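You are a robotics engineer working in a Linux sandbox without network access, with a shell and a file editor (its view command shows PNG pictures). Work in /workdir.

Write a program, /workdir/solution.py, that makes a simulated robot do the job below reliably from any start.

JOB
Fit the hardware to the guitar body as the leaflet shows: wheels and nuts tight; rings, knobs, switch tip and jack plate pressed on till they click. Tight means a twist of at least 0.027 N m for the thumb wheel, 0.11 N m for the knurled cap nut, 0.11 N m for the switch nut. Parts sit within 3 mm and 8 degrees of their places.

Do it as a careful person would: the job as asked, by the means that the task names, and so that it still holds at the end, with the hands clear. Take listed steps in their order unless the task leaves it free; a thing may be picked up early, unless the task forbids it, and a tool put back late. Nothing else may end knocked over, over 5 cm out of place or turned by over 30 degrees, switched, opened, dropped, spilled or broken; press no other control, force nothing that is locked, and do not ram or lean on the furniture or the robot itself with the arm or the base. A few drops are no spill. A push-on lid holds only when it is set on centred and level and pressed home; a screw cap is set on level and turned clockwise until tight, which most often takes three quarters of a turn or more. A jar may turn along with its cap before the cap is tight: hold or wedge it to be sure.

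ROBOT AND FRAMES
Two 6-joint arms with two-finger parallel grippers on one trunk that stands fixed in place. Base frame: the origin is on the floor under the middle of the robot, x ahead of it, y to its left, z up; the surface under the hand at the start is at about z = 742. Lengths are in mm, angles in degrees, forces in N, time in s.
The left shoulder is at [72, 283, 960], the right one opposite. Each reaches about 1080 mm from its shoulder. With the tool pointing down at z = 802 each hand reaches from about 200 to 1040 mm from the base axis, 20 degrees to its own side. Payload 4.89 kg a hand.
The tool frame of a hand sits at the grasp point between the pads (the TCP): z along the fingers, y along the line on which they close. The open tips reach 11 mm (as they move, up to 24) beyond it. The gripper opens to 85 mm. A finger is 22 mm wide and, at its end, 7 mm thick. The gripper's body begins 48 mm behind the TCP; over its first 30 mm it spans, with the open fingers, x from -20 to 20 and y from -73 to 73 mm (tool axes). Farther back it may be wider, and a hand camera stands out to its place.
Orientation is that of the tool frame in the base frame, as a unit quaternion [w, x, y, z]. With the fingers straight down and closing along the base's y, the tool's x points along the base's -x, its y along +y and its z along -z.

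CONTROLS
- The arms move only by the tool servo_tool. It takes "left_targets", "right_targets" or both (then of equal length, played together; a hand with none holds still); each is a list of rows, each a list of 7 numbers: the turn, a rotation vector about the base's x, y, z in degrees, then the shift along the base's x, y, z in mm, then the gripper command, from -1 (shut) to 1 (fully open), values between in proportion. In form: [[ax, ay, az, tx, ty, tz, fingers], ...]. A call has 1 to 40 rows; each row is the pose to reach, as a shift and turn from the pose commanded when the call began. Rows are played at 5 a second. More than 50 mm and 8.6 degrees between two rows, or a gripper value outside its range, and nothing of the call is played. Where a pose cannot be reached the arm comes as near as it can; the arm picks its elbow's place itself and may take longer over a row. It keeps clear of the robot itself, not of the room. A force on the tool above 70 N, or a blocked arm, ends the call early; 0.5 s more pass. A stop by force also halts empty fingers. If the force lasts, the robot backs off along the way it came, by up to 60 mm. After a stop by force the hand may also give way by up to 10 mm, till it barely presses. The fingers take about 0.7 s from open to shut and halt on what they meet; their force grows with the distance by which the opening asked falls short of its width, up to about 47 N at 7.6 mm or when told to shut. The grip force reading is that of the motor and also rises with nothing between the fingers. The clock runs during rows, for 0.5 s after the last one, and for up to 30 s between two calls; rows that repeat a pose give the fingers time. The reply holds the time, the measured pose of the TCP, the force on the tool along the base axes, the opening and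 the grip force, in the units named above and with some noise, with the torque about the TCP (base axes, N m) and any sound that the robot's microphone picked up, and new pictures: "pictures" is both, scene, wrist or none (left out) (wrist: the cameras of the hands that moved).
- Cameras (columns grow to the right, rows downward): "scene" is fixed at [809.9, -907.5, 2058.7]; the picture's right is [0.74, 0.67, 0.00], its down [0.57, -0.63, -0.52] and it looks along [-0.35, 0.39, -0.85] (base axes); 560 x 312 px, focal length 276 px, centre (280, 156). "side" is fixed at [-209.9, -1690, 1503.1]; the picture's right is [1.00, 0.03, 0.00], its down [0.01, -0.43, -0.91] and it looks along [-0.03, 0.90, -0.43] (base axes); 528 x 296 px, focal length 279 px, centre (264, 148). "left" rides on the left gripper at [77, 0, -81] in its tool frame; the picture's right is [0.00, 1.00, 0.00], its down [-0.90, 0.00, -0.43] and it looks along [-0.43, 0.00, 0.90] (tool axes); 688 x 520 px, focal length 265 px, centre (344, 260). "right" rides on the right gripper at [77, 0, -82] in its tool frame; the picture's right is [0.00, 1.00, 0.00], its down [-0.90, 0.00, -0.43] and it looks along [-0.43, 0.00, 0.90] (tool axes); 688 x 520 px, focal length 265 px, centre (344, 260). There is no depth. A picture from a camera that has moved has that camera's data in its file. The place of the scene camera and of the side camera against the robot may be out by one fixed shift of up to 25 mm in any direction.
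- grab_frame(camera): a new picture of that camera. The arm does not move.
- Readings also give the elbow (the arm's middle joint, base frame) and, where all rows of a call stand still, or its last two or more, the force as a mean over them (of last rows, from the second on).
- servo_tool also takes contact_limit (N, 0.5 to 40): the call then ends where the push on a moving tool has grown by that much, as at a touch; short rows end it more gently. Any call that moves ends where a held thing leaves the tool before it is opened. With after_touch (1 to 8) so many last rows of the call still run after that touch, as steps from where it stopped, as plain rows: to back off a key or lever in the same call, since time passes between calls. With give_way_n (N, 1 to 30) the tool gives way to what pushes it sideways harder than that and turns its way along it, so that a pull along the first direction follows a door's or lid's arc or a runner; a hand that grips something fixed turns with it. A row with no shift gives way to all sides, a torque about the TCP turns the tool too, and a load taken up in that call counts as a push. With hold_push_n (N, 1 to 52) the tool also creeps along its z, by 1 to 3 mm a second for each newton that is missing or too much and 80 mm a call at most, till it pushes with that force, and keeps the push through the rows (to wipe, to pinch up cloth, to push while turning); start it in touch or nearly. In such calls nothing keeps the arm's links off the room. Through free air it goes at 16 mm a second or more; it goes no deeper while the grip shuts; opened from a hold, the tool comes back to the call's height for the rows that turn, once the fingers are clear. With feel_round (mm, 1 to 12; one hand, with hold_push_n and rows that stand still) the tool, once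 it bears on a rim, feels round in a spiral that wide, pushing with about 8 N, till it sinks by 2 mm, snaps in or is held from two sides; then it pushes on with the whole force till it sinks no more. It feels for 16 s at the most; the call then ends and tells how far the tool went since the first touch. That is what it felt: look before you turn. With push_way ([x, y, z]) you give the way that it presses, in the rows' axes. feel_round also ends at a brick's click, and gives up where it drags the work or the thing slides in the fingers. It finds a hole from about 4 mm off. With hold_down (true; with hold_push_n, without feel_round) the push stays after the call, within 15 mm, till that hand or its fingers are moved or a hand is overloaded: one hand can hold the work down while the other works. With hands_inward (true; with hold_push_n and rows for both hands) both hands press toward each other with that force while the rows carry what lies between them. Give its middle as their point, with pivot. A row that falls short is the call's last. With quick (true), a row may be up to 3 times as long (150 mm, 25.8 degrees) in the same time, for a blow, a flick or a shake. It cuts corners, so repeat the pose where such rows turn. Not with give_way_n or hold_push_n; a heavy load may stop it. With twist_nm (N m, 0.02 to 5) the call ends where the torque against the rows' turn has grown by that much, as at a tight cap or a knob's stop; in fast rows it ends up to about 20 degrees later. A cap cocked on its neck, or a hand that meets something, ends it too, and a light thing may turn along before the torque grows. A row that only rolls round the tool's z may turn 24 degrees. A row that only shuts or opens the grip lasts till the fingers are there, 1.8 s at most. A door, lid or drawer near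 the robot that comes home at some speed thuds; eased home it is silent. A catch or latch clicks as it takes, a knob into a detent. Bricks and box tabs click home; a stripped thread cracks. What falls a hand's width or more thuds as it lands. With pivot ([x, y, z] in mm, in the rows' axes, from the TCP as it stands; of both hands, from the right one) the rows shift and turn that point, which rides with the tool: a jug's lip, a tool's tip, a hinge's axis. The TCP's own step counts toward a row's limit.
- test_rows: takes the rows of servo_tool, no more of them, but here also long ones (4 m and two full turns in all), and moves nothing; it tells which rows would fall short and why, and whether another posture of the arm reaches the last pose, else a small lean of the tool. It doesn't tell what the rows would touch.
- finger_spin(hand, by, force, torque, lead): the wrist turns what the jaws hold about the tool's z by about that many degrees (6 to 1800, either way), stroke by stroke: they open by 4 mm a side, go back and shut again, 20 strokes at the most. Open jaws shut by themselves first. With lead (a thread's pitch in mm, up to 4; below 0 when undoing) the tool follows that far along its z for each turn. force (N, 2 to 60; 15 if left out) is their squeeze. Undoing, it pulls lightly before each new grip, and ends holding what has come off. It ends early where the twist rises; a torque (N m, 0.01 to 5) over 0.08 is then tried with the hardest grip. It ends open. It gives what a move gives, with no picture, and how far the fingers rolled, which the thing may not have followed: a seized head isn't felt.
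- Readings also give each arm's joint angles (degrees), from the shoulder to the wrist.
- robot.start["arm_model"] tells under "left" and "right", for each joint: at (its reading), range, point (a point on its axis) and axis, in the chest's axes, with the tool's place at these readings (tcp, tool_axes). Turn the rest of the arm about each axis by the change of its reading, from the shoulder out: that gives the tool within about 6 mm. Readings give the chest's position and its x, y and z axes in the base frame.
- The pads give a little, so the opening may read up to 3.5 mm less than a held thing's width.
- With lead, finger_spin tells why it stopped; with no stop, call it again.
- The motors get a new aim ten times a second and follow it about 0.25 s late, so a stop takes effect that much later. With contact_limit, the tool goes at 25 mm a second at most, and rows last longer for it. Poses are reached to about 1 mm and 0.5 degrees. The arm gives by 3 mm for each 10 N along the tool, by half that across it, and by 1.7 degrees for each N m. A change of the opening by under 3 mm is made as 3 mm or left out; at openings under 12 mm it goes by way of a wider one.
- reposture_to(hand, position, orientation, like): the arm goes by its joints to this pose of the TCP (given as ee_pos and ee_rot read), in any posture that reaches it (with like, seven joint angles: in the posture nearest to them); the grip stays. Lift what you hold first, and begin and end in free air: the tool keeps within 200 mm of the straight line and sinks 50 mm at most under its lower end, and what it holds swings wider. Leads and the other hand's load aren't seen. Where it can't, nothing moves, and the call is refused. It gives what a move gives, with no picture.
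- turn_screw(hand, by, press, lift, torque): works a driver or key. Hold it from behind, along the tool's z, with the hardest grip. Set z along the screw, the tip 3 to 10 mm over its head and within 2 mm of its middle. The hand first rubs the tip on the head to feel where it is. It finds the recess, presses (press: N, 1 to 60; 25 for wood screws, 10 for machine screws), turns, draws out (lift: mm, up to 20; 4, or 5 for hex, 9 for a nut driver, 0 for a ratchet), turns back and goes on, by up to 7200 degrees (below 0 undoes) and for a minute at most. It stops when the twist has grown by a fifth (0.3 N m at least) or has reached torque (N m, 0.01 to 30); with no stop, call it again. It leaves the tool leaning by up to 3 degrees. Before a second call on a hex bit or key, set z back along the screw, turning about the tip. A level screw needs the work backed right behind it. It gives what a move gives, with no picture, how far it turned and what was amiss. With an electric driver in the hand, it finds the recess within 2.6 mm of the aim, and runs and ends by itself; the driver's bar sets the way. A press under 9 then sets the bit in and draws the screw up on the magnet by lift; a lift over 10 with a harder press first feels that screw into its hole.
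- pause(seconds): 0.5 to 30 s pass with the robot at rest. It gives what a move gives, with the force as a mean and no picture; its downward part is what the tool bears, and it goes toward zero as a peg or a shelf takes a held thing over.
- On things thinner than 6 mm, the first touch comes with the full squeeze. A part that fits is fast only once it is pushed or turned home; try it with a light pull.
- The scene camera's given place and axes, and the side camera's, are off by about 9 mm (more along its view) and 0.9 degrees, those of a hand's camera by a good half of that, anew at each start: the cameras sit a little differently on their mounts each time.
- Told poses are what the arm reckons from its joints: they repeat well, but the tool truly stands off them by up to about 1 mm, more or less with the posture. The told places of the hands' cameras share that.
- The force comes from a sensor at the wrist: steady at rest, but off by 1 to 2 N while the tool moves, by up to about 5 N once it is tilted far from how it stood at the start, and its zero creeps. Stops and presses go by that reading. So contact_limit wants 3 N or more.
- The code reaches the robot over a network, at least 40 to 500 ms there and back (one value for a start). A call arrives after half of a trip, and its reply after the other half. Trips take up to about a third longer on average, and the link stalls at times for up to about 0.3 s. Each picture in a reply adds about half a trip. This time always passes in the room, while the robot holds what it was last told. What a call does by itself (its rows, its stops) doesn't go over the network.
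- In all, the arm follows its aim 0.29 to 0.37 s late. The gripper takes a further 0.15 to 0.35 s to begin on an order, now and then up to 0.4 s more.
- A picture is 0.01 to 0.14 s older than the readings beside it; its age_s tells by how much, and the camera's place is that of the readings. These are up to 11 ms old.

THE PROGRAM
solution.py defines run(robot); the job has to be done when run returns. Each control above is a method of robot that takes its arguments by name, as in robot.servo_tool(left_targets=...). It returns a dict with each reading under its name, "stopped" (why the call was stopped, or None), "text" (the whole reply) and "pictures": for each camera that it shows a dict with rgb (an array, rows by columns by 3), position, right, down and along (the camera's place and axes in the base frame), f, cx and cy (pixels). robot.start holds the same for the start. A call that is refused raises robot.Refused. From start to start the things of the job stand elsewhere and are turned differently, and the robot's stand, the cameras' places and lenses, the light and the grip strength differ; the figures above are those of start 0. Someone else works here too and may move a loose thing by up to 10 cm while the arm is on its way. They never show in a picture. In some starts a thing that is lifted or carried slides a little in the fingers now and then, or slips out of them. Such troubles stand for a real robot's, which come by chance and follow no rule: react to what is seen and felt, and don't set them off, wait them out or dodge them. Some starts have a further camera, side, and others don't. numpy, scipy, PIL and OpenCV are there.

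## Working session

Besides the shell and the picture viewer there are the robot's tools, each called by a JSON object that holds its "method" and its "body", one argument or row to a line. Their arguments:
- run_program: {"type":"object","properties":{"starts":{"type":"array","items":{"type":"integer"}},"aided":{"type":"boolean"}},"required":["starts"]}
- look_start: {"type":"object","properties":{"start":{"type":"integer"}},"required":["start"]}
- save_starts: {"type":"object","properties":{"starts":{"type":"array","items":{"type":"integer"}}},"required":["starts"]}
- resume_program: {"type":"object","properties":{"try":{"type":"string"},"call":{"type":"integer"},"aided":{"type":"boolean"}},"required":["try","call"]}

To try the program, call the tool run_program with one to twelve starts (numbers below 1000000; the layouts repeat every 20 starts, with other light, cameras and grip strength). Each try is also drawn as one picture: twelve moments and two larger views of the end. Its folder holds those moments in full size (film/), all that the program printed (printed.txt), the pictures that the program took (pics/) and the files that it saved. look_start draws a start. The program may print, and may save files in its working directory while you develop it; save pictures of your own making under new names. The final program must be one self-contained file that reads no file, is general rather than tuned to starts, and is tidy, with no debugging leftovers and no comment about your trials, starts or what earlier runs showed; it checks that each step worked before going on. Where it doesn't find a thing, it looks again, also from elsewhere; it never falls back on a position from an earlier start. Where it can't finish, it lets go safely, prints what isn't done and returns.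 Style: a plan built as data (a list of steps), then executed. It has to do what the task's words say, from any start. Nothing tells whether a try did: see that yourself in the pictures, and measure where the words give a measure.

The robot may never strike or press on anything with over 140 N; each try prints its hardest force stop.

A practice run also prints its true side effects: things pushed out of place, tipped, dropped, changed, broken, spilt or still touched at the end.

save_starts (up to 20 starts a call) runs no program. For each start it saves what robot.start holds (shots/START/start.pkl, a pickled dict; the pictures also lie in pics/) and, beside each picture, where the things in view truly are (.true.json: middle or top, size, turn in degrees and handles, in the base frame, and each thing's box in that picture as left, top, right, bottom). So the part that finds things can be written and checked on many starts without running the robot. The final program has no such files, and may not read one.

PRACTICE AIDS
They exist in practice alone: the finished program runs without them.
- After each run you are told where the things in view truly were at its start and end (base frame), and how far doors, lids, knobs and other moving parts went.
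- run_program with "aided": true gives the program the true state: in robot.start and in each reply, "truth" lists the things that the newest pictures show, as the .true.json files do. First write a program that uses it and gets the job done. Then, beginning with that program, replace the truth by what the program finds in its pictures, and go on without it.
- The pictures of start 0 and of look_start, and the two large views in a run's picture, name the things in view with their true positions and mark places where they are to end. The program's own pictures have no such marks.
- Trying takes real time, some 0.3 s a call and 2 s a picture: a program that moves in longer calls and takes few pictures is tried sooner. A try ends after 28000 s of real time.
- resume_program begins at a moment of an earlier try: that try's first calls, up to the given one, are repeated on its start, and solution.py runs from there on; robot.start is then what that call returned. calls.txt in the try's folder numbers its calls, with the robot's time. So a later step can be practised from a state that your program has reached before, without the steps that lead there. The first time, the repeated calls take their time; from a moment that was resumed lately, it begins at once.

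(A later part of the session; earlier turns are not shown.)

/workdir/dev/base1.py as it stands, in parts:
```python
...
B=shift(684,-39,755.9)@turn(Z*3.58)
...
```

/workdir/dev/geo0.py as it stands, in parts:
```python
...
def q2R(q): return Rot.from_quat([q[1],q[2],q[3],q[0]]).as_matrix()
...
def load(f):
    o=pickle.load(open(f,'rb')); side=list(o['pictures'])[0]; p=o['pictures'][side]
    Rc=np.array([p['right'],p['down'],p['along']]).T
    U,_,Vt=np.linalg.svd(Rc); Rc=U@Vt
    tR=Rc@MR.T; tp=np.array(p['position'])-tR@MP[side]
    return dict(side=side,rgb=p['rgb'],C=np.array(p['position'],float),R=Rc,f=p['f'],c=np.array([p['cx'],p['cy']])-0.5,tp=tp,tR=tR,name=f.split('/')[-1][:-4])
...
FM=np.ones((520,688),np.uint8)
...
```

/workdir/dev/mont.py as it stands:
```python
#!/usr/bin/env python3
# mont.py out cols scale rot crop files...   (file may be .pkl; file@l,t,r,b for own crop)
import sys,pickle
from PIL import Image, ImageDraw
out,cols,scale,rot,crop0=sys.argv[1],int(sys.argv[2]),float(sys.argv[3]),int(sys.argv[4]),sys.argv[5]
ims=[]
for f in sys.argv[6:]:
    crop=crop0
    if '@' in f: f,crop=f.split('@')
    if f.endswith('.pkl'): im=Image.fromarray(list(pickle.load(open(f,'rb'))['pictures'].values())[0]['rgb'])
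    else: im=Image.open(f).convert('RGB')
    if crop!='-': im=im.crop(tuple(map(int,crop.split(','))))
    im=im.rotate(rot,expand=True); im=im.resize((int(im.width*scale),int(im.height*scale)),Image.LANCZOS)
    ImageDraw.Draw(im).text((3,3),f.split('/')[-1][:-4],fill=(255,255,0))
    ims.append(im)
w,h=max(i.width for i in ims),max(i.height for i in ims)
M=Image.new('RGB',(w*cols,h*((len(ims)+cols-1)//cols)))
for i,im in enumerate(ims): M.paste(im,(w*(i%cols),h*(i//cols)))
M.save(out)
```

```bash
cd /workdir && python3 dev/mont.py /tmp/a.png 2 1 0 - shots/0/pics/*left.png shots/0/pics/*right.png shots/0/pics/*scene.png shots/0/pics/*side.png; ls shots/0 shots/0/pics; cat shots/0/pics/*scene.true.json | head -c 2500; python3 -c "
import pickle
s=pickle.load(open('shots/0/start.pkl','rb'))
print(s.keys()); print(s['arm_model'])"
```

```text
shots/0:
pics
start.pkl

shots/0/pics:
000_left.json
000_left.png
000_left.true.json
000_right.json
000_right.png
000_right.true.json
000_scene.json
000_scene.png
000_scene.true.json
000_side.json
000_side.png
000_side.true.json
{"time_s": 0.0, "things": [{"name": "white pickup", "centre": [871.0, 343.0, 755.0], "size": [17.0, 68.0, 26.0], "yaw": 14.0, "tilt": 0, "foot_top_z": [742.0, 768.0], "box": [430, 137, 437, 148]}, {"name": "black pickup", "centre": [569.0, 362.0, 769.0], "size": [17.0, 68.0, 26.0], "yaw": -46.0, "tilt": 0, "foot_top_z": [756.0, 782.0], "box": [383, 110, 395, 115]}, {"name": "wide silver pickup", "centre": [482.0, 201.0, 762.0], "size": [37.0, 68.0, 26.0], "yaw": -6.0, "tilt": 27, "foot_top_z": [742.0, 782.0], "box": [360, 116, 368, 126]}, {"name": "guitar bridge", "centre": [602.0, 256.0, 768.0], "size": [12.0, 82.0, 11.0], "yaw": 4.0, "tilt": 0, "foot_top_z": [762.0, 773.0]}, {"name": "tailpiece", "centre":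 [552.0, 253.0, 769.0], "size": [17.0, 96.0, 13.0], "yaw": 4.0, "tilt": 0, "foot_top_z": [762.0, 775.0], "box": [372, 116, 382, 127]}, {"name": "switch washer", "centre": [587.0, -412.0, 763.0], "size": [33.0, 31.0, 2.0], "yaw": -86.0, "tilt": 0, "foot_top_z": [762.0, 764.0]}, {"name": "narrow pickup ring", "centre": [792.0, 328.0, 765.0], "size": [29.0, 87.0, 5.0], "yaw": 4.0, "tilt": 0, "foot_top_z": [762.0, 767.0], "box": [415, 130, 425, 142]}, {"name": "narrow pickup ring", "centre": [734.0, 325.0, 765.0], "size": [29.0, 87.0, 5.0], "yaw": 4.0, "tilt": 0, "foot_top_z": [762.0, 767.0], "box": [405, 125, 416, 137]}, {"name": "wide pickup ring", "centre": [668.0, 321.0, 765.0], "size": [48.0, 87.0, 5.0], "yaw": 4.0, "tilt": 0, "foot_top_z": [762.0, 767.0], "box": [393, 119, 407, 132]}, {"name": "thumb wheel", "centre": [579.0, -287.0, 765.0], "size": [16.0, 16.0, 5.0], "yaw": -86.0, "tilt": 0, "foot_top_z": [762.0, 767.0]}, {"name": "knurled cap nut", "centre": [641.0, -283.0, 770.0], "size": [15.0, 14.0, 14.0], "yaw": -86.0, "tilt": 0, "foot_top_z": [762.0, 777.0]}, {"name": "thumb wheel", "centre": [583.0, -350.0, 765.0], "size": [16.0, 16.0, 5.0], "yaw": -86.0, "tilt": 0, "foot_top_z": [762.0, 767.0]}, {"name": "knurled cap nut", "centre": [645.0, -346.0, 770.0], "size": [15.0, 14.0, 14.0], "yaw": -86.0, "tilt": 0, "foot_top_z": [762.0, 777.0]}, {"name": "black knob", "centre": [704.0, -279.0, 770.0], "size": [21.0, 20.0, 15.0], "yaw": -86.0, "tilt": 0, "foot_top_z": [762.0, 778.0]}, {"name": "black knob", "centre": [708.0, -342.0, 770.0], "size": [21.0, 20.0, 15.0], "yaw": -86.0, "tilt": 0, "foot_top_z": [762.0, 778.0]}, {"name": "cream knob", "centre": [767.0, -275.0, 770.0], "size": [21.0, 20.0, 15.0], "yaw": -86.0, "tilt": 0, "foot_top_z": [762.dict_keys(['stopped',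 'text', 'time_s', 'left_ee_pos', 'left_ee_rot', 'left_force', 'left_moment', 'left_gripper_width', 'left_grip_force', 'left_joint angles', 'left_elbow', 'right_ee_pos', 'right_ee_rot', 'right_force', 'right_moment', 'right_gripper_width', 'right_grip_force', 'right_joint angles', 'right_elbow', 'chest position', 'chest axes', 'pictures', 'arm_model'])
{'left': {'at': [-4.97, 2.35, 0.0, 101.25, 103.73, 89.96, -5.03], 'range': [[-170.0, 170.0], [-95.0, 112.0], [0.0, 0.0], [2.0, 164.0], [-66.0, 273.0], [-170.0, 170.0], [-175.0, 175.0]], 'point': [[60.0, 420.0, 0.0], [72.0, 282.5, 0.0], [72.0, 282.5, 0.0], [78.0, 414.5, 424.6], [457.6, 447.5, 332.5], [468.6, 321.0, 332.5], [568.4, 329.6, 232.7]], 'axis': [[0.0, 0.0, -1.0], [-0.0866, 0.9962, 0.0], [0.0, 0.0, 0.0], [-0.0866, 0.9962, 0.0], [0.0866, -0.9962, 0.0], [0.9962, 0.0866, 0.0023], [-0.0024, 0.0005, 1.0]], 'slides': [False, False, False, False, False, False, False], 'tcp': [568.8, 329.5, 90.6], 'tool_axes': [[-1.0, 0.0011, -0.0024], [0.0011, 1.0, -0.0005], [0.0024, -0.0005, -1.0]]}, 'right': {'at': [5.81, 8.13, 0.0, 100.61, 108.71, 90.0, 5.82], 'range': [[-170.0, 170.0], [-95.0, 112.0], [0.0, 0.0], [2.0, 164.0], [-66.0, 273.0], [-170.0, 170.0], [-175.0, 175.0]], 'point': [[60.0, -420.0, 0.0], [46.0, -282.7, 0.0], [46.0, -282.7, 0.0], [119.1, -407.0, 420.7], [488.4, -369.4, 294.8], [475.5, -243.0, 294.8], [575.0, -232.9, 194.7]], 'axis': [[0.0, 0.0, 1.0], [-0.1012, 0.9949, 0.0], [0.0, 0.0, 0.0], [-0.1012, 0.9949, 0.0], [0.1012, -0.9949, 0.0], [-0.9949, -0.1012, 0.0005], [-0.0005, -0.0001, -1.0]], 'slides': [False, False, False, False, False, False, False], 'tcp': [574.9, -232.9, 52.7], 'tool_axes': [[-1.0, 0.0002, 0.0005], [0.0002, 1.0, -0.0001], [-0.0005, -0.0001, -1.0]]}}
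```

View /tmp/a.png

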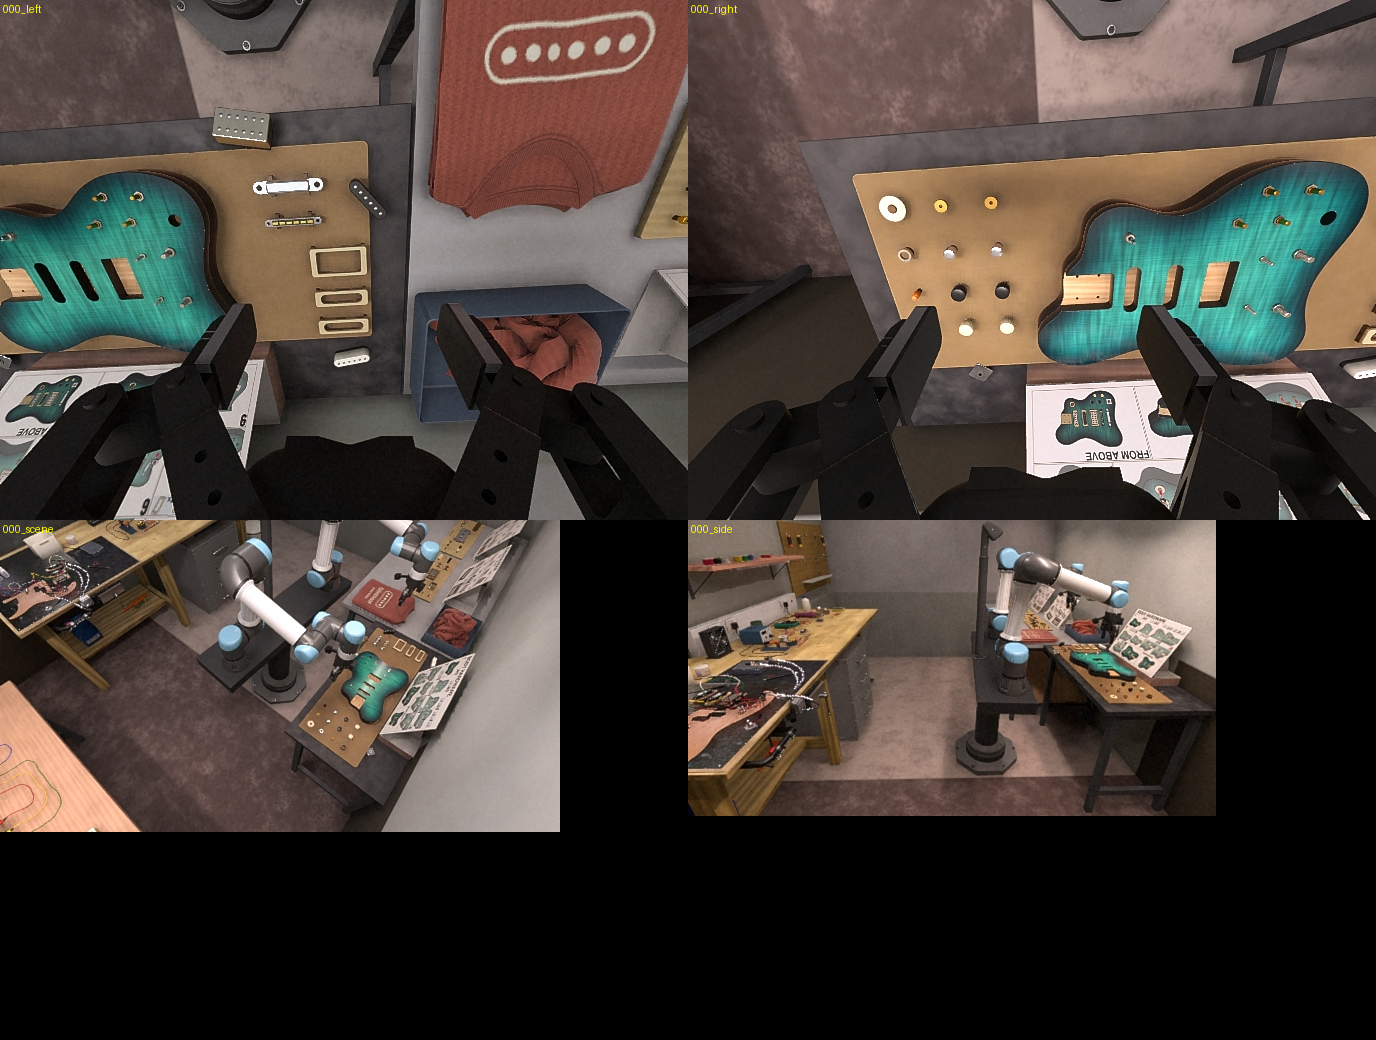

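```bash
cd /workdir && cat > dev/tab.py <<'E'
import json,glob,numpy as np
def things(n):
    T={}
    for f in glob.glob(f'/workdir/shots/{n}/pics/*.true.json'):
        for t in json.load(open(f))['things']: T[(t['name'],tuple(t['centre']))]=t
    return list(T.values())
if __name__=='__main__':
  print(sorted({t['name'] for t in things(0)}))
  for n in range(20):
    T=things(n); g=[t for t in T if 'guitar body' in t['name']][0]
    b=[t for t in T if t['name']=='tailpiece'][0]
    a=np.radians(b['yaw']); R=np.array([[np.cos(a),np.sin(a)],[-np.sin(a),np.cos(a)]])
    s=f"{n} g{g['centre'][:2]} {g['size']} y{g['yaw']:.0f}/{b['yaw']:.0f} z{g['foot_top_z']}".replace('.0','')
    for k in ('tailpiece','white pickup','black pickup','wide silver pickup','jack'):
        for t in T:
            if k in t['name']:
                p=R@(np.array(t['centre'][:2])-g['centre'][:2])
                s+=f" |{k[:3]} {p[0]:.0f},{p[1]:.0f}"+('' if k=='tailpiece' else f" y{t['yaw']-b['yaw']:.0f} t{t['tilt']} z{t['foot_top_z'][0]-g['foot_top_z'][0]:.0f}")
    print(s)
E
python3 dev/tab.py
```

```text
['black knob', 'black pickup', 'cream knob', 'guitar bridge', 'knurled cap nut', 'narrow pickup ring', 'switch washer', 'tailpiece', 'thumb wheel', 'white pickup', 'wide pickup ring', 'wide silver pickup']Traceback (most recent call last):
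  File "/workdir/dev/tab.py", line 10, in <module>
    T=things(n); g=[t for t in T if 'guitar body' in t['name']][0]
                   ~~~~~~~~~~~~~~~~~~~~~~~~~~~~~~~~~~~~~~~~~~~~^^^
IndexError: list index out of range
```

```bash
cd /workdir && python3 -c "
import json,glob,collections
c=collections.Counter()
for f in glob.glob('shots/*/pics/*.true.json'):
    j=json.load(open(f))
    for t in j['things']: c[t['name']]+=1
print(c, j.keys(), len(j['things']))"; ls runs/008_start1; cat runs/007_start0/printed.txt | tail -20 | cut -c1-250; ls runs/007_start0 | head -80
```

```text
Counter({'narrow pickup ring': 224, 'knurled cap nut': 224, 'black knob': 224, 'thumb wheel': 216, 'white pickup': 112, 'black pickup': 112, 'wide silver pickup': 112, 'guitar bridge': 112, 'tailpiece': 112, 'wide pickup ring': 112, 'cream knob': 112, 'switch washer': 108, 'switch nut': 8, 'switch tip': 4}) dict_keys(['time_s', 'things']) 16
calls.txt
film
film.png
pics
printed.txt
solution.py
607.5 nut shut p [ 0.57 -0.34  0.15] r [ 0.    0.   -0.14] F [ 0.2 -0.8 -0.1] M [ 0.12  0.05 -0.01] w 18.3 gf 47.3 | 
618.2   over p [-0.1  -0.02 24.6 ] r [-0.01 -0.34 -0.23] F [ 0.  -0.7  0. ] M [0.09 0.02 0.  ] w 18.3 gf 47.0 | 
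623.0   down p [-0.02 -0.43  7.8 ] r [ 0.1  -0.35 -0.11] F [-1.  -0.4  0.6] M [0.15 0.08 0.01] w 18.3 gf 46.6 | stopped in row 19 (right hand): TOUCH
687.9 spin p [-0.24 -0.72  5.7 ] r [  -0.59    0.02 -139.65] F [ 0.3 -0.8 -0.3] M [ 0.12  0.06 -0.02] w 28.0 gf 0.0 | fingers rolled: 1040.0 strokes: 7
   T switch nut [-79.   -78.13   7.88] -45.0 0 [801.0, 807.0]
704.3 tip shut p [ 0.48 -0.05 -0.15] r [ 0.12  0.11 -0.14] F [ 0.  -0.9  0.1] M [0.15 0.02 0.  ] w 9.7 gf 46.2 | 
714.9   over p [-0.71 -0.19 24.51] r [-0.35 -0.33 -0.11] F [ 0.4 -0.5 -0.1] M [0.08 0.06 0.01] w 9.7 gf 46.9 | 
717.5   down p [-0.   -0.13 19.61] r [-0.35 -0.22 -0.11] F [ 1.1 -1.3 -1.6] M [ 0.13 -0.02  0.01] w 9.7 gf 46.9 | stopped in row 8 (right hand): TOUCH
719.6   push 10 p [-0.11 -0.32 14.41] r [-0.35 -0.33 -0.11] F [-1.7 -1.8  8.9] M [0.07 0.07 0.  ] w 9.7 gf 46.6 | heard: snap
721.7   push 20 p [-0.11 -0.32 14.31] r [-0.35 -0.33 -0.11] F [-4.6 -2.9 19.8] M [0.04 0.15 0.  ] w 9.7 gf 47.0 | 
723.8   push 30 p [-0.11 -0.32 14.31] r [-0.24 -0.45 -0.11] F [-7.6 -4.5 31.3] M [ 0.05  0.21 -0.01] w 9.7 gf 46.9 | 
725.9   push 45 p [ 1.06 -0.7   7.31] r [-0.02 -0.69 -0.11] F [-5.8 -5.1 41.7] M [0.01 0.2  0.01] w 9.7 gf 47.0 | 
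741.4 knob shut p [-0.51 -0.49 -0.24] r [ 0.11 -0.12  0.43] F [ 0.3 -0.8  0. ] M [0.13 0.06 0.  ] w 21.1 gf 46.6 | 
752.3   over p [ 0.28 -0.12 17.21] r [0.01 0.46 0.35] F [ 0.3 -0.6 -0.1] M [ 0.11  0.06 -0.01] w 20.0 gf 47.1 | 
754.6   down p [-0.23 -0.29 13.21] r [0.02 0.57 0.35] F [ 0.2 -0.7  0.2] M [0.11 0.06 0.01] w 20.0 gf 46.9 | stopped in row 7 (right hand): TOUCH
756.8   push 10 p [-0.52 -0.07  4.21] r [-0.1   0.46  0.35] F [-5.2 -5.2 11.2] M [0.07 0.13 0.  ] w 20.0 gf 46.7 | 
758.8   push 20 p [-0.93 -0.35  3.11] r [-0.1   0.46  0.23] F [-7.2 -7.1 20.8] M [ 0.01  0.25 -0.03] w 20.0 gf 47.0 | heard: snap
760.9   push 30 p [-0.93 -0.25  3.01] r [-0.22  0.35  0.35] F [-10.   -9.   30.7] M [-0.02  0.23 -0.02] w 20.0 gf 47.4 | 
763.0   push 45 p [ 0.86 -0.46 -2.99] r [0.   0.   0.35] F [-10.   -7.3  43.8] M [-0.24  0.21 -0.15] w 20.0 gf 46.6 | 
   T black knob [-87.81  97.88  12.02] -104.0 0 [800.0, 815.0]
black_done.pkl
black_over.pkl
bridge_done.pkl
bridge_over.pkl
calls.txt
cap_done.pkl
cap_over.pkl
film
film.png
jack_done.pkl
jack_over.pkl
knob_done.pkl
knob_over.pkl
nut_done.pkl
nut_over.pkl
pics
printed.txt
ring_done.pkl
ring_over.pkl
solution.py
tail_done.pkl
tail_over.pkl
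tip_done.pkl
tip_over.pkl
washer_done.pkl
washer_over.pkl
wheel_done.pkl
wheel_over.pkl
white_done.pkl
white_over.pkl
```

```bash
cd /workdir && cat > dev/tab.py <<'E'
import json,glob,numpy as np
from scipy.optimize import least_squares
def things(n):
    T={}
    for f in glob.glob(f'/workdir/shots/{n}/pics/*.true.json'):
        for t in json.load(open(f))['things']: T[(t['name'],tuple(t['centre']))]=t
    return list(T.values())
NOM={'tailpiece':[(-117.4,310)],'guitar bridge':[(-65.4,310)],'wide pickup ring':[(6.5,372.6)],'narrow pickup ring':[(75.3,372.6),(135.3,372.6)],'thumb wheel':[(-125,-250),(-125,-315)],'knurled cap nut':[(-60,-250),(-60,-315)],'black knob':[(5,-250),(5,-315)],'cream knob':[(70,-250),(70,-315)],'switch washer':[(-125,-380)]}
def board(T):
    b=[t for t in T if t['name']=='tailpiece'][0]
    def loc(p,c):
        a=np.radians(p[2]); return np.array([[np.cos(a),np.sin(a)],[-np.sin(a),np.cos(a)]])@(np.array(c[:2])-p[:2])
    def res(p): return np.concatenate([min((loc(p,t['centre'])-np.array(q)*p[3] for q in NOM[t['name']]),key=np.linalg.norm) for t in T if t['name'] in NOM])
    a=np.radians(b['yaw']); o=np.array(b['centre'][:2])-np.array([[np.cos(a),-np.sin(a)],[np.sin(a),np.cos(a)]])@np.array([-113,300])
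    r=least_squares(res,[*o,b['yaw'],.96]); return r.x,np.abs(r.fun).max(),loc,b['foot_top_z'][0]-7*r.x[3]
if __name__=='__main__':
  for n in list(range(22))+[23,24,40,43,1003,1010]:
    T=things(n); p,e,loc,z=board(T)
    s=f"{n} B({p[0]:.0f},{p[1]:.0f},{z:.0f}) y{p[2]:.1f} s{p[3]:.3f} e{e:.1f}"
    for k in ('white pickup','black pickup','wide silver pickup','jack'):
        for t in T:
            if k in t['name']:
                q=loc(p,t['centre'])
                s+=f" |{k[:3]} {q[0]:.0f},{q[1]:.0f} y{t['yaw']-p[2]:.0f} t{t['tilt']} z{t['foot_top_z'][0]-z:.0f}"
    print(s)
E
python3 dev/tab.py
```

```text
0 B(684,-39,755) y3.6 s0.965 e0.5 |whi 211,369 y10 t0 z-13 |bla -90,407 y-50 t0 z1 |wid -187,252 y-10 t27 z-13
1 B(627,-125,749) y-5.8 s0.988 e0.6 |whi 192,402 y-88 t15 z-14 |bla 199,321 y13 t0 z-14 |wid -120,394 y173 t0 z-0
2 B(663,-84,749) y0.9 s0.926 e0.7 |whi -71,391 y-84 t0 z0 |bla -185,271 y3 t0 z-13 |wid 101,264 y65 t0 z0
3 B(792,-16,749) y3.9 s0.926 e0.4 |whi 217,246 y-94 t0 z-14 |bla -192,257 y-138 t90 z-14 |wid 48,230 y-155 t0 z-1
4 B(634,-109,747) y-3.2 s0.979 e0.6 |whi 195,376 y182 t0 z-13 |bla 55,452 y68 t90 z-13 |wid -107,391 y-38 t0 z-0
5 B(478,-512,754) y-38.0 s0.935 e0.7 |whi 178,248 y-118 t17 z-14 |bla 36,240 y140 t0 z-0 |wid -179,335 y8 t28 z-13
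6 B(737,-62,762) y5.8 s0.958 e0.4 |whi 38,440 y-145 t0 z-13 |bla -196,248 y-18 t90 z-13 |wid -109,385 y-65 t0 z1
7 B(550,-447,757) y-38.5 s0.993 e0.6 |whi 186,258 y-120 t19 z-15 |bla -147,384 y77 t0 z-0 |wid 83,254 y-8 t0 z-0
8 B(716,-36,745) y3.1 s0.937 e0.6 |whi 119,265 y102 t0 z-0 |bla 193,352 y104 t0 z-13 |wid 6,245 y-0 t0 z-0
9 B(709,2,752) y5.0 s0.946 e0.5 |whi 128,247 y-0 t0 z-0 |bla 207,319 y-60 t0 z-13 |wid 28,230 y-56 t0 z-0
10 B(666,-23,754) y0.4 s0.945 e0.5 |whi 194,269 y-3 t90 z-13 |bla 217,323 y-65 t0 z-13 |wid -119,395 y-16 t0 z1
11 B(628,-118,752) y-2.5 s0.952 e0.5 |whi 152,441 y-49 t0 z-13 |bla -6,231 y75 t0 z1 |wid 198,319 y-161 t0 z-13
12 B(674,-50,745) y2.1 s0.976 e0.4 |whi 199,362 y111 t0 z-14 |bla 210,263 y90 t0 z-14 |wid 143,443 y99 t0 z-14
13 B(693,102,757) y2.0 s0.996 e0.4 |whi 195,277 y-99 t90 z-14 |bla 226,270 y-7 t0 z-14 |wid 7,260 y-0 t0 z-0
14 B(741,-32,753) y-4.2 s0.992 e0.7 |whi -160,290 y27 t0 z-0 |bla 210,262 y-51 t90 z-13 |wid -1,231 y-83 t0 z-0
15 B(731,-113,756) y5.3 s0.975 e0.6 |whi 43,439 y-112 t0 z-13 |bla -147,324 y-168 t0 z1 |wid 185,254 y-52 t15 z-14
16 B(741,-25,754) y6.2 s0.971 e0.4 |whi 214,254 y-171 t0 z-13 |bla 110,264 y-95 t0 z1 |wid 6,254 y-0 t0 z1
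17 B(709,-22,755) y-5.6 s0.956 e0.5 |whi -2,257 y-110 t0 z-0 |bla 209,310 y-110 t0 z-13 |wid 57,441 y114 t0 z-13
18 B(637,25,746) y-0.2 s0.933 e0.5 |whi 126,244 y0 t0 z1 |bla 70,244 y0 t0 z1 |wid 200,299 y-90 t0 z-12
19 B(676,30,744) y0.1 s0.979 e0.6 |whi 74,242 y-135 t0 z1 |bla 194,317 y156 t0 z-13 |wid -189,52 y-176 t0 z-13
20 B(684,-39,755) y3.6 s0.965 e0.5 |whi 211,369 y10 t0 z-13 |bla -90,407 y-50 t0 z1 |wid -187,252 y-10 t27 z-13
21 B(627,-125,749) y-5.8 s0.988 e0.7 |whi 192,402 y-88 t15 z-14 |bla 199,322 y13 t0 z-14 |wid -120,394 y173 t0 z-0
23 B(792,-16,749) y3.9 s0.926 e0.4 |whi 217,246 y-94 t0 z-14 |bla -192,257 y-138 t90 z-14 |wid 48,230 y-155 t0 z-1
24 B(634,-109,747) y-3.2 s0.979 e0.6 |whi 195,376 y182 t0 z-13 |bla 55,452 y68 t90 z-13 |wid -107,391 y-38 t0 z-0
40 B(684,-39,755) y3.6 s0.965 e0.5 |whi 211,369 y10 t0 z-13 |bla -90,407 y-50 t0 z1 |wid -187,252 y-10 t27 z-13
43 B(792,-16,749) y3.9 s0.926 e0.4 |whi 217,246 y-94 t0 z-14 |bla -192,257 y-138 t90 z-14 |wid 48,230 y-155 t0 z-1
1003 B(792,-16,749) y3.8 s0.927 e0.5 |whi 217,246 y-93 t0 z-14 |bla -192,256 y-138 t90 z-14 |wid 48,231 y-155 t0 z-1
1010 B(666,-23,754) y0.4 s0.945 e0.5 |whi 194,269 y-3 t90 z-13 |bla 217,323 y-65 t0 z-13 |wid -119,395 y-16 t0 z1
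```

```bash
cd /workdir && python3 dev/mont.py /tmp/a.png 2 1 0 0,200,688,520 runs/006_start0/{w85,w55,w25,w00}.pkl runs/007_start0/{knob_over,ring_over}.pkl; ls runs/006_start0 runs/005_start0 | head -80 | tr '\n' ' '
```

```text
runs/005_start0: calls.txt film film.png pics printed.txt s00.pkl s01.pkl s02.pkl s03.pkl s04.pkl s05.pkl s06.pkl s07.pkl s08.pkl s09.pkl s10.pkl s11.pkl s12.pkl s13.pkl s14.pkl s15.pkl s16.pkl s17.pkl s18.pkl s19.pkl s20.pkl s21.pkl s22.pkl s23.pkl s24.pkl s25.pkl s26.pkl s27.pkl s28.pkl s29.pkl s30.pkl s31.pkl s32.pkl s33.pkl s34.pkl s35.pkl s36.pkl solution.py  runs/006_start0: a.pkl b.pkl c.pkl calls.txt d.pkl e0.pkl film film.png pics printed.txt solution.py w00.pkl w15.pkl w25.pkl w40.pkl w55.pkl w70.pkl w85.pkl 
```

View /tmp/a.png

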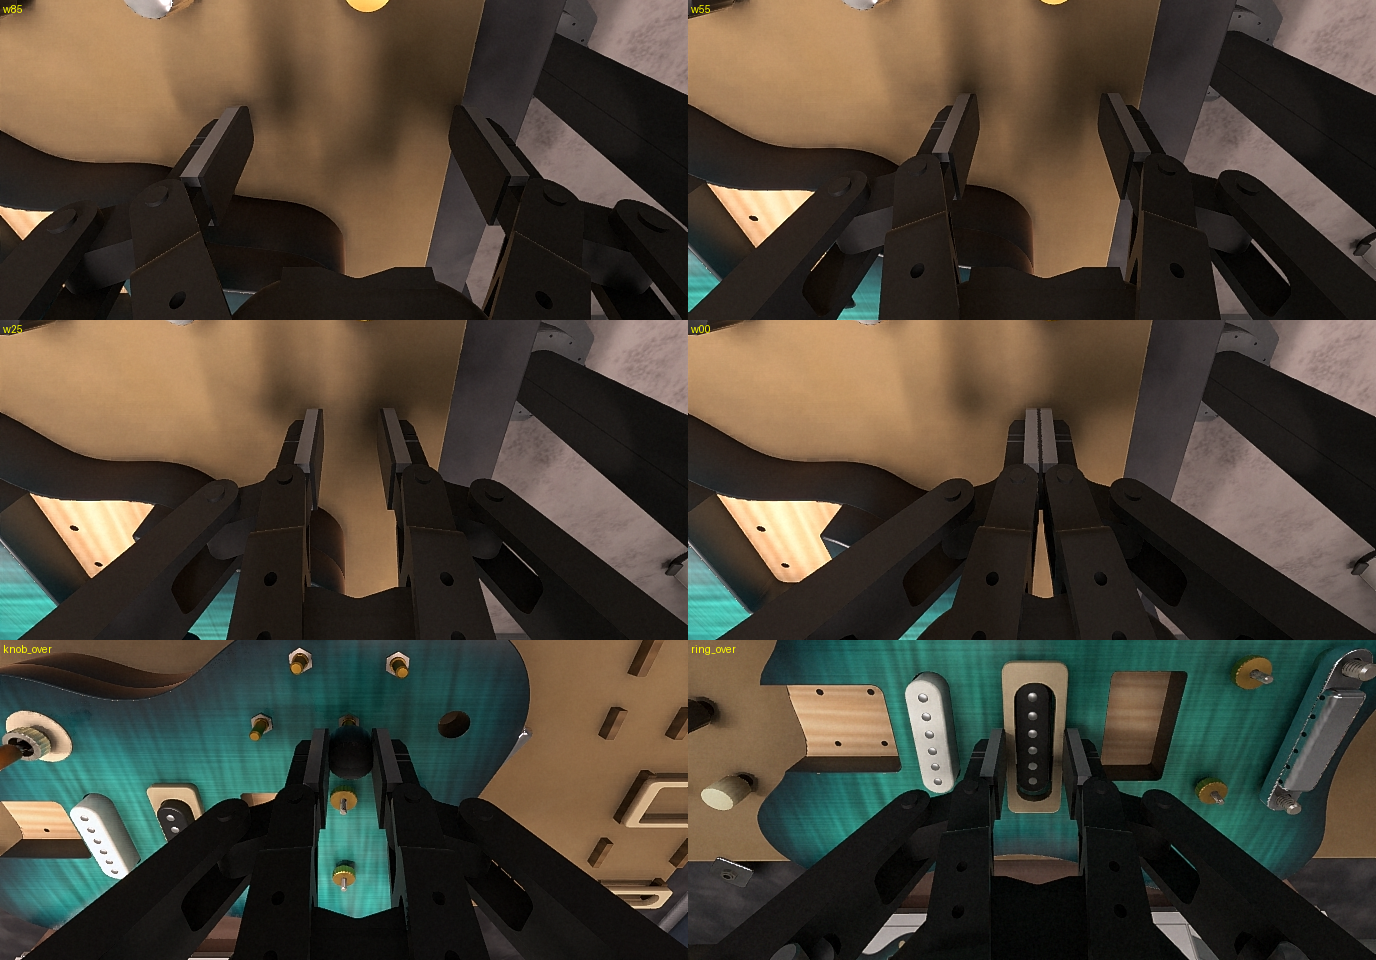

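```bash
cd /workdir && cat > dev/o1.py <<'E'
import sys; sys.path.insert(0,'dev')
from tab import *
import pickle,cv2
from geo0 import FM
ims=[]
for n in range(20):
    p,e,loc,z=board(things(n)); s=pickle.load(open(f'shots/{n}/start.pkl','rb'))
    a=np.radians(p[2]); R=np.array([[np.cos(a),-np.sin(a)],[np.sin(a),np.cos(a)]])
    X,Y=np.meshgrid(np.arange(400,-270,-2.8),np.arange(560,-560,-2.8),indexing='ij')
    P=np.concatenate([np.stack([X,Y],-1)@R.T+p[:2],X[...,None]*0+z],-1)
    out=np.zeros((*X.shape,3),np.uint8); best=np.full(X.shape,1e9)
    for k in ('scene','left','right'):
        c=s['pictures'][k]; q=(P-c['position'])@np.array([c['right'],c['down'],c['along']]).T
        uv=(q[...,:2]/np.maximum(q[...,2:],1)*c['f']+[c['cx'],c['cy']]).astype(np.float32)
        im=cv2.remap(c['rgb'],uv,None,1); m=cv2.remap(FM if k!='scene' else np.ones(c['rgb'].shape[:2],np.uint8),uv,None,0)
        d=np.linalg.norm(q,axis=-1)+1e9*(m==0); u=d<best; out[u]=im[u]; best[u]=d[u]
    cv2.putText(out,str(n),(3,14),0,.5,(255,255,0)); ims.append(out)
cv2.imwrite('/tmp/a.png',np.vstack([np.hstack(ims[i:i+4]) for i in range(0,20,4)])[...,::-1])
E
python3 dev/o1.py
```

```text
(no output)
```

View /tmp/a.png

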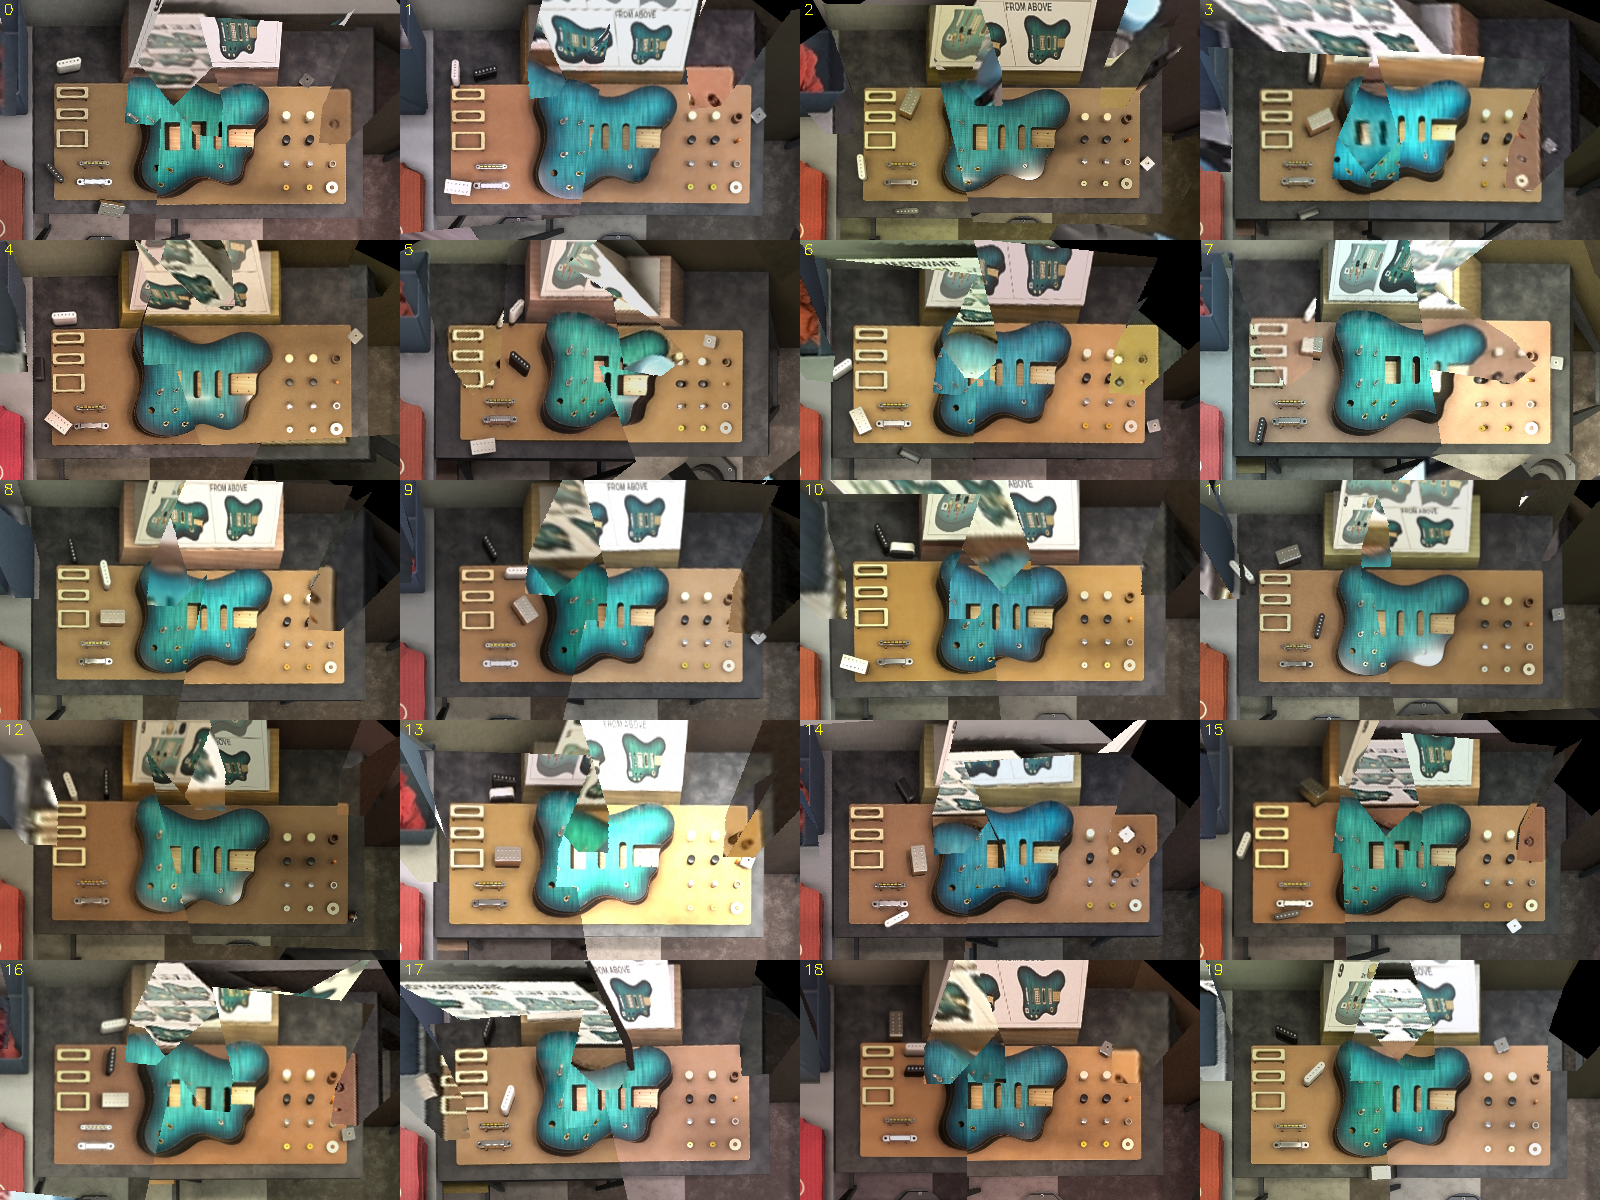

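```bash
cd /workdir && df -h . | tail -1; python3 dev/mont.py /tmp/a.png 2 1 0 - shots/0/pics/000_left.png shots/2/pics/000_left.png shots/11/pics/000_left.png shots/18/pics/000_left.png; python3 -c "
import pickle
for n in range(20):
    s=pickle.load(open(f'shots/{n}/start.pkl','rb')); print(n,s['left_ee_pos'],s['right_ee_pos'],s['left_ee_rot'],s['right_ee_rot'],s['left_gripper_width'])"
```

```text
/dev/vda        252G  1.8G   80G   3% /
0 [568.7, 329.3, 1050.7] [575.0, -233.0, 1012.7] [0.001, 0.001, 1.0, 0.0] [0.0, 0.0, 1.0, 0.0] 85.3
1 [629.0, 202.6, 1018.4] [517.8, -214.9, 1082.3] [0.001, 0.001, 1.0, 0.0] [0.0, 0.0, 1.0, 0.0] 85.2
2 [531.1, 179.3, 1035.5] [635.4, -223.4, 1006.0] [0.0, 0.0, 1.0, 0.0] [0.0, 0.0, 1.0, -0.001] 85.1
3 [537.2, 310.9, 1018.6] [535.6, -167.5, 1036.5] [0.0, 0.0, 1.0, 0.0] [0.001, 0.001, 1.0, 0.0] 85.3
4 [520.8, 208.3, 1066.4] [674.7, -379.4, 1066.6] [0.0, 0.0, 1.0, 0.0] [0.001, 0.0, 1.0, 0.0] 85.2
5 [473.1, -30.6, 1113.6] [208.1, -915.8, 1091.3] [0.0, 0.0, 1.0, 0.0] [0.0, 0.0, 1.0, 0.0] 85.1
6 [553.2, 264.7, 1028.1] [574.6, -205.0, 1077.9] [0.0, 0.0, 1.0, 0.0] [0.0, 0.0, 1.0, 0.0] 85.1
7 [560.3, -26.4, 1084.9] [207.4, -917.7, 1034.4] [0.0, 0.0, 1.0, 0.0] [0.0, 0.0, 1.0, 0.0] 85.3
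8 [604.9, 267.8, 1035.6] [534.9, -168.8, 1081.1] [0.0, 0.001, 1.0, 0.001] [-0.001, 0.0, 1.0, 0.0] 85.1
9 [606.7, 380.8, 1063.7] [529.5, -183.4, 1098.2] [0.0, 0.0, 1.0, 0.0] [0.0, 0.0, 1.0, 0.0] 85.2
10 [534.6, 264.7, 1025.5] [591.0, -263.3, 1052.6] [-0.001, -0.001, 1.0, -0.001] [0.0, 0.0, 1.0, 0.0] 85.3
11 [538.8, 155.0, 1088.6] [597.7, -275.7, 1105.8] [0.0, 0.0, 1.0, -0.001] [-0.001, 0.001, 1.0, 0.002] 85.3
12 [528.9, 184.7, 1077.4] [660.2, -270.7, 1052.8] [-0.001, 0.0, 1.0, 0.0] [0.0, 0.0, 1.0, 0.001] 85.3
13 [467.0, 375.8, 1050.7] [554.9, -79.7, 1074.9] [0.0, 0.0, 1.0, 0.0] [0.0, 0.0, 1.0, 0.0] 85.1
14 [611.2, 309.1, 1065.5] [527.6, -187.9, 1033.5] [0.0, -0.001, 1.0, 0.0] [0.001, 0.0, 1.0, 0.001] 85.0
15 [567.1, 243.4, 1081.9] [640.7, -300.9, 1008.0] [0.0, 0.003, 1.0, 0.003] [0.0, -0.001, 1.0, 0.0] 85.1
16 [657.5, 363.9, 1079.2] [586.3, -251.8, 1025.0] [0.0, 0.0, 1.0, 0.0] [-0.001, 0.0, 1.0, 0.0] 85.2
17 [517.1, 216.0, 1007.0] [580.9, -266.2, 1064.4] [0.0, 0.0, 1.0, 0.0] [0.0, 0.0, 1.0, 0.0] 85.1
18 [546.3, 384.6, 1022.1] [543.1, -138.3, 1031.3] [0.0, 0.0, 1.0, 0.0] [0.0, 0.0, 1.0, 0.0] 85.1
19 [564.7, 332.8, 1064.0] [604.0, -223.4, 1053.0] [0.0, 0.0, 1.0, 0.0] [0.0, 0.0, 1.0, -0.001] 85.1
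```

View /tmp/a.png

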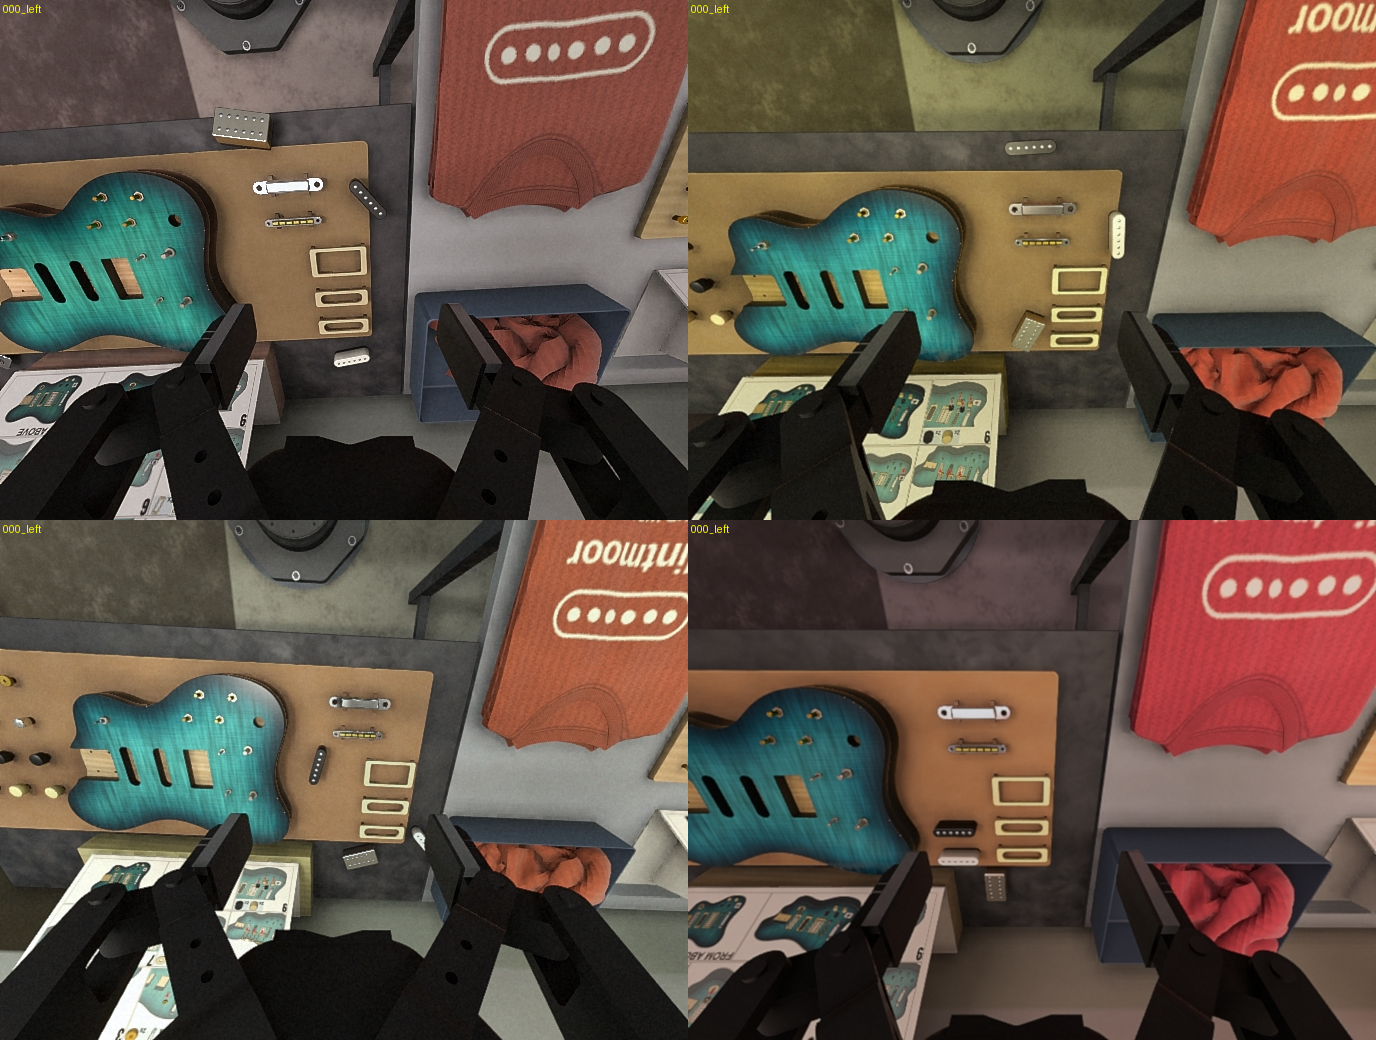

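```bash
cd /workdir && python3 -c "
import pickle,sys
sys.path.insert(0,'dev')
from geo0 import *
for n in [0,1,2,3,5,11,13,18,20,40,1003]:
    s=pickle.load(open(f'shots/{n}/start.pkl','rb')); o=[]
    for k in ('left','right'):
        c=s['pictures'][k]; R=q2R(s[k+'_ee_rot']); C=R.T@np.array([c['right'],c['down'],c['along']]).T; p=R.T@(np.array(c['position'])-s[k+'_ee_pos'])
        q=(np.array([11,42.5,10.5])-p)@C
        o+=[p,Rot.from_matrix(C).as_euler('zyx',degrees=True).round(1),c['f'],c['rgb'].shape[:2],(q[:2]/q[2]*c['f']+[c['cx'],c['cy']]).round()]
    print(n,*o)"
```

```text
0 [ 77.04   0.35 -82.45] [ 89.9 -25.5  -0. ] 265.3 (520, 688) [443. 306.] [ 78.4  -0.1 -80.6] [ 90.  -25.5  -0. ] 265.3 (520, 688) [446. 312.]
1 [ 77.14   0.55 -82.85] [ 90.  -25.4   0.1] 265.3 (520, 688) [443. 306.] [ 78.3   0.1 -80.5] [ 90.  -25.6   0.1] 265.3 (520, 688) [446. 311.]
2 [ 77.2  -0.1 -82.9] [ 90.  -25.5   0.1] 265.3 (520, 688) [445. 306.] [ 78.2   -0.16 -80.6 ] [ 90.  -25.5   0. ] 265.3 (520, 688) [446. 311.]
3 [ 77.2   0.3 -82.4] [ 90.  -25.5   0. ] 265.3 (520, 688) [444. 307.] [ 78.34  -0.06 -80.66] [ 90.  -25.4   0. ] 265.3 (520, 688) [446. 312.]
5 [ 77.1   0.2 -82.9] [ 89.9 -25.5  -0. ] 265.3 (520, 688) [443. 306.] [ 78.3   0.  -80.6] [ 89.9 -25.5  -0. ] 265.3 (520, 688) [445. 312.]
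11 [ 79.6   -0.06 -80.3 ] [ 89.9 -25.4  -0. ] 265.3 (520, 688) [445. 315.] [ 78.16  -0.03 -80.24] [ 90.  -25.5   0. ] 265.3 (520, 688) [446. 312.]
13 [ 77.2   0.2 -82.8] [ 89.9 -25.4   0.1] 265.3 (520, 688) [444. 307.] [ 78.5   0.2 -80.6] [ 90.  -25.5   0.1] 265.3 (520, 688) [445. 312.]
18 [ 77.4   0.5 -82.7] [ 90.1 -25.5   0.1] 265.3 (520, 688) [443. 306.] [ 78.4   0.1 -80.5] [ 90.1 -25.6   0. ] 265.3 (520, 688) [445. 311.]
20 [ 77.2    0.38 -82.5 ] [ 90.  -25.5  -0.1] 265.3 (520, 688) [443. 306.] [ 78.1  -0.1 -80.4] [ 90.1 -25.5  -0.1] 265.3 (520, 688) [446. 311.]
40 [ 77.47  -0.1  -82.45] [ 90.  -25.4  -0. ] 265.3 (520, 688) [444. 307.] [ 78.4   0.3 -80.7] [ 90.1 -25.4  -0. ] 265.3 (520, 688) [445. 312.]
1003 [ 77.2    0.15 -82.5 ] [ 90.2 -25.5   0.1] 265.3 (520, 688) [445. 307.] [ 78.04   0.06 -80.56] [ 90.1 -25.5   0.1] 265.3 (520, 688) [446. 311.]
```

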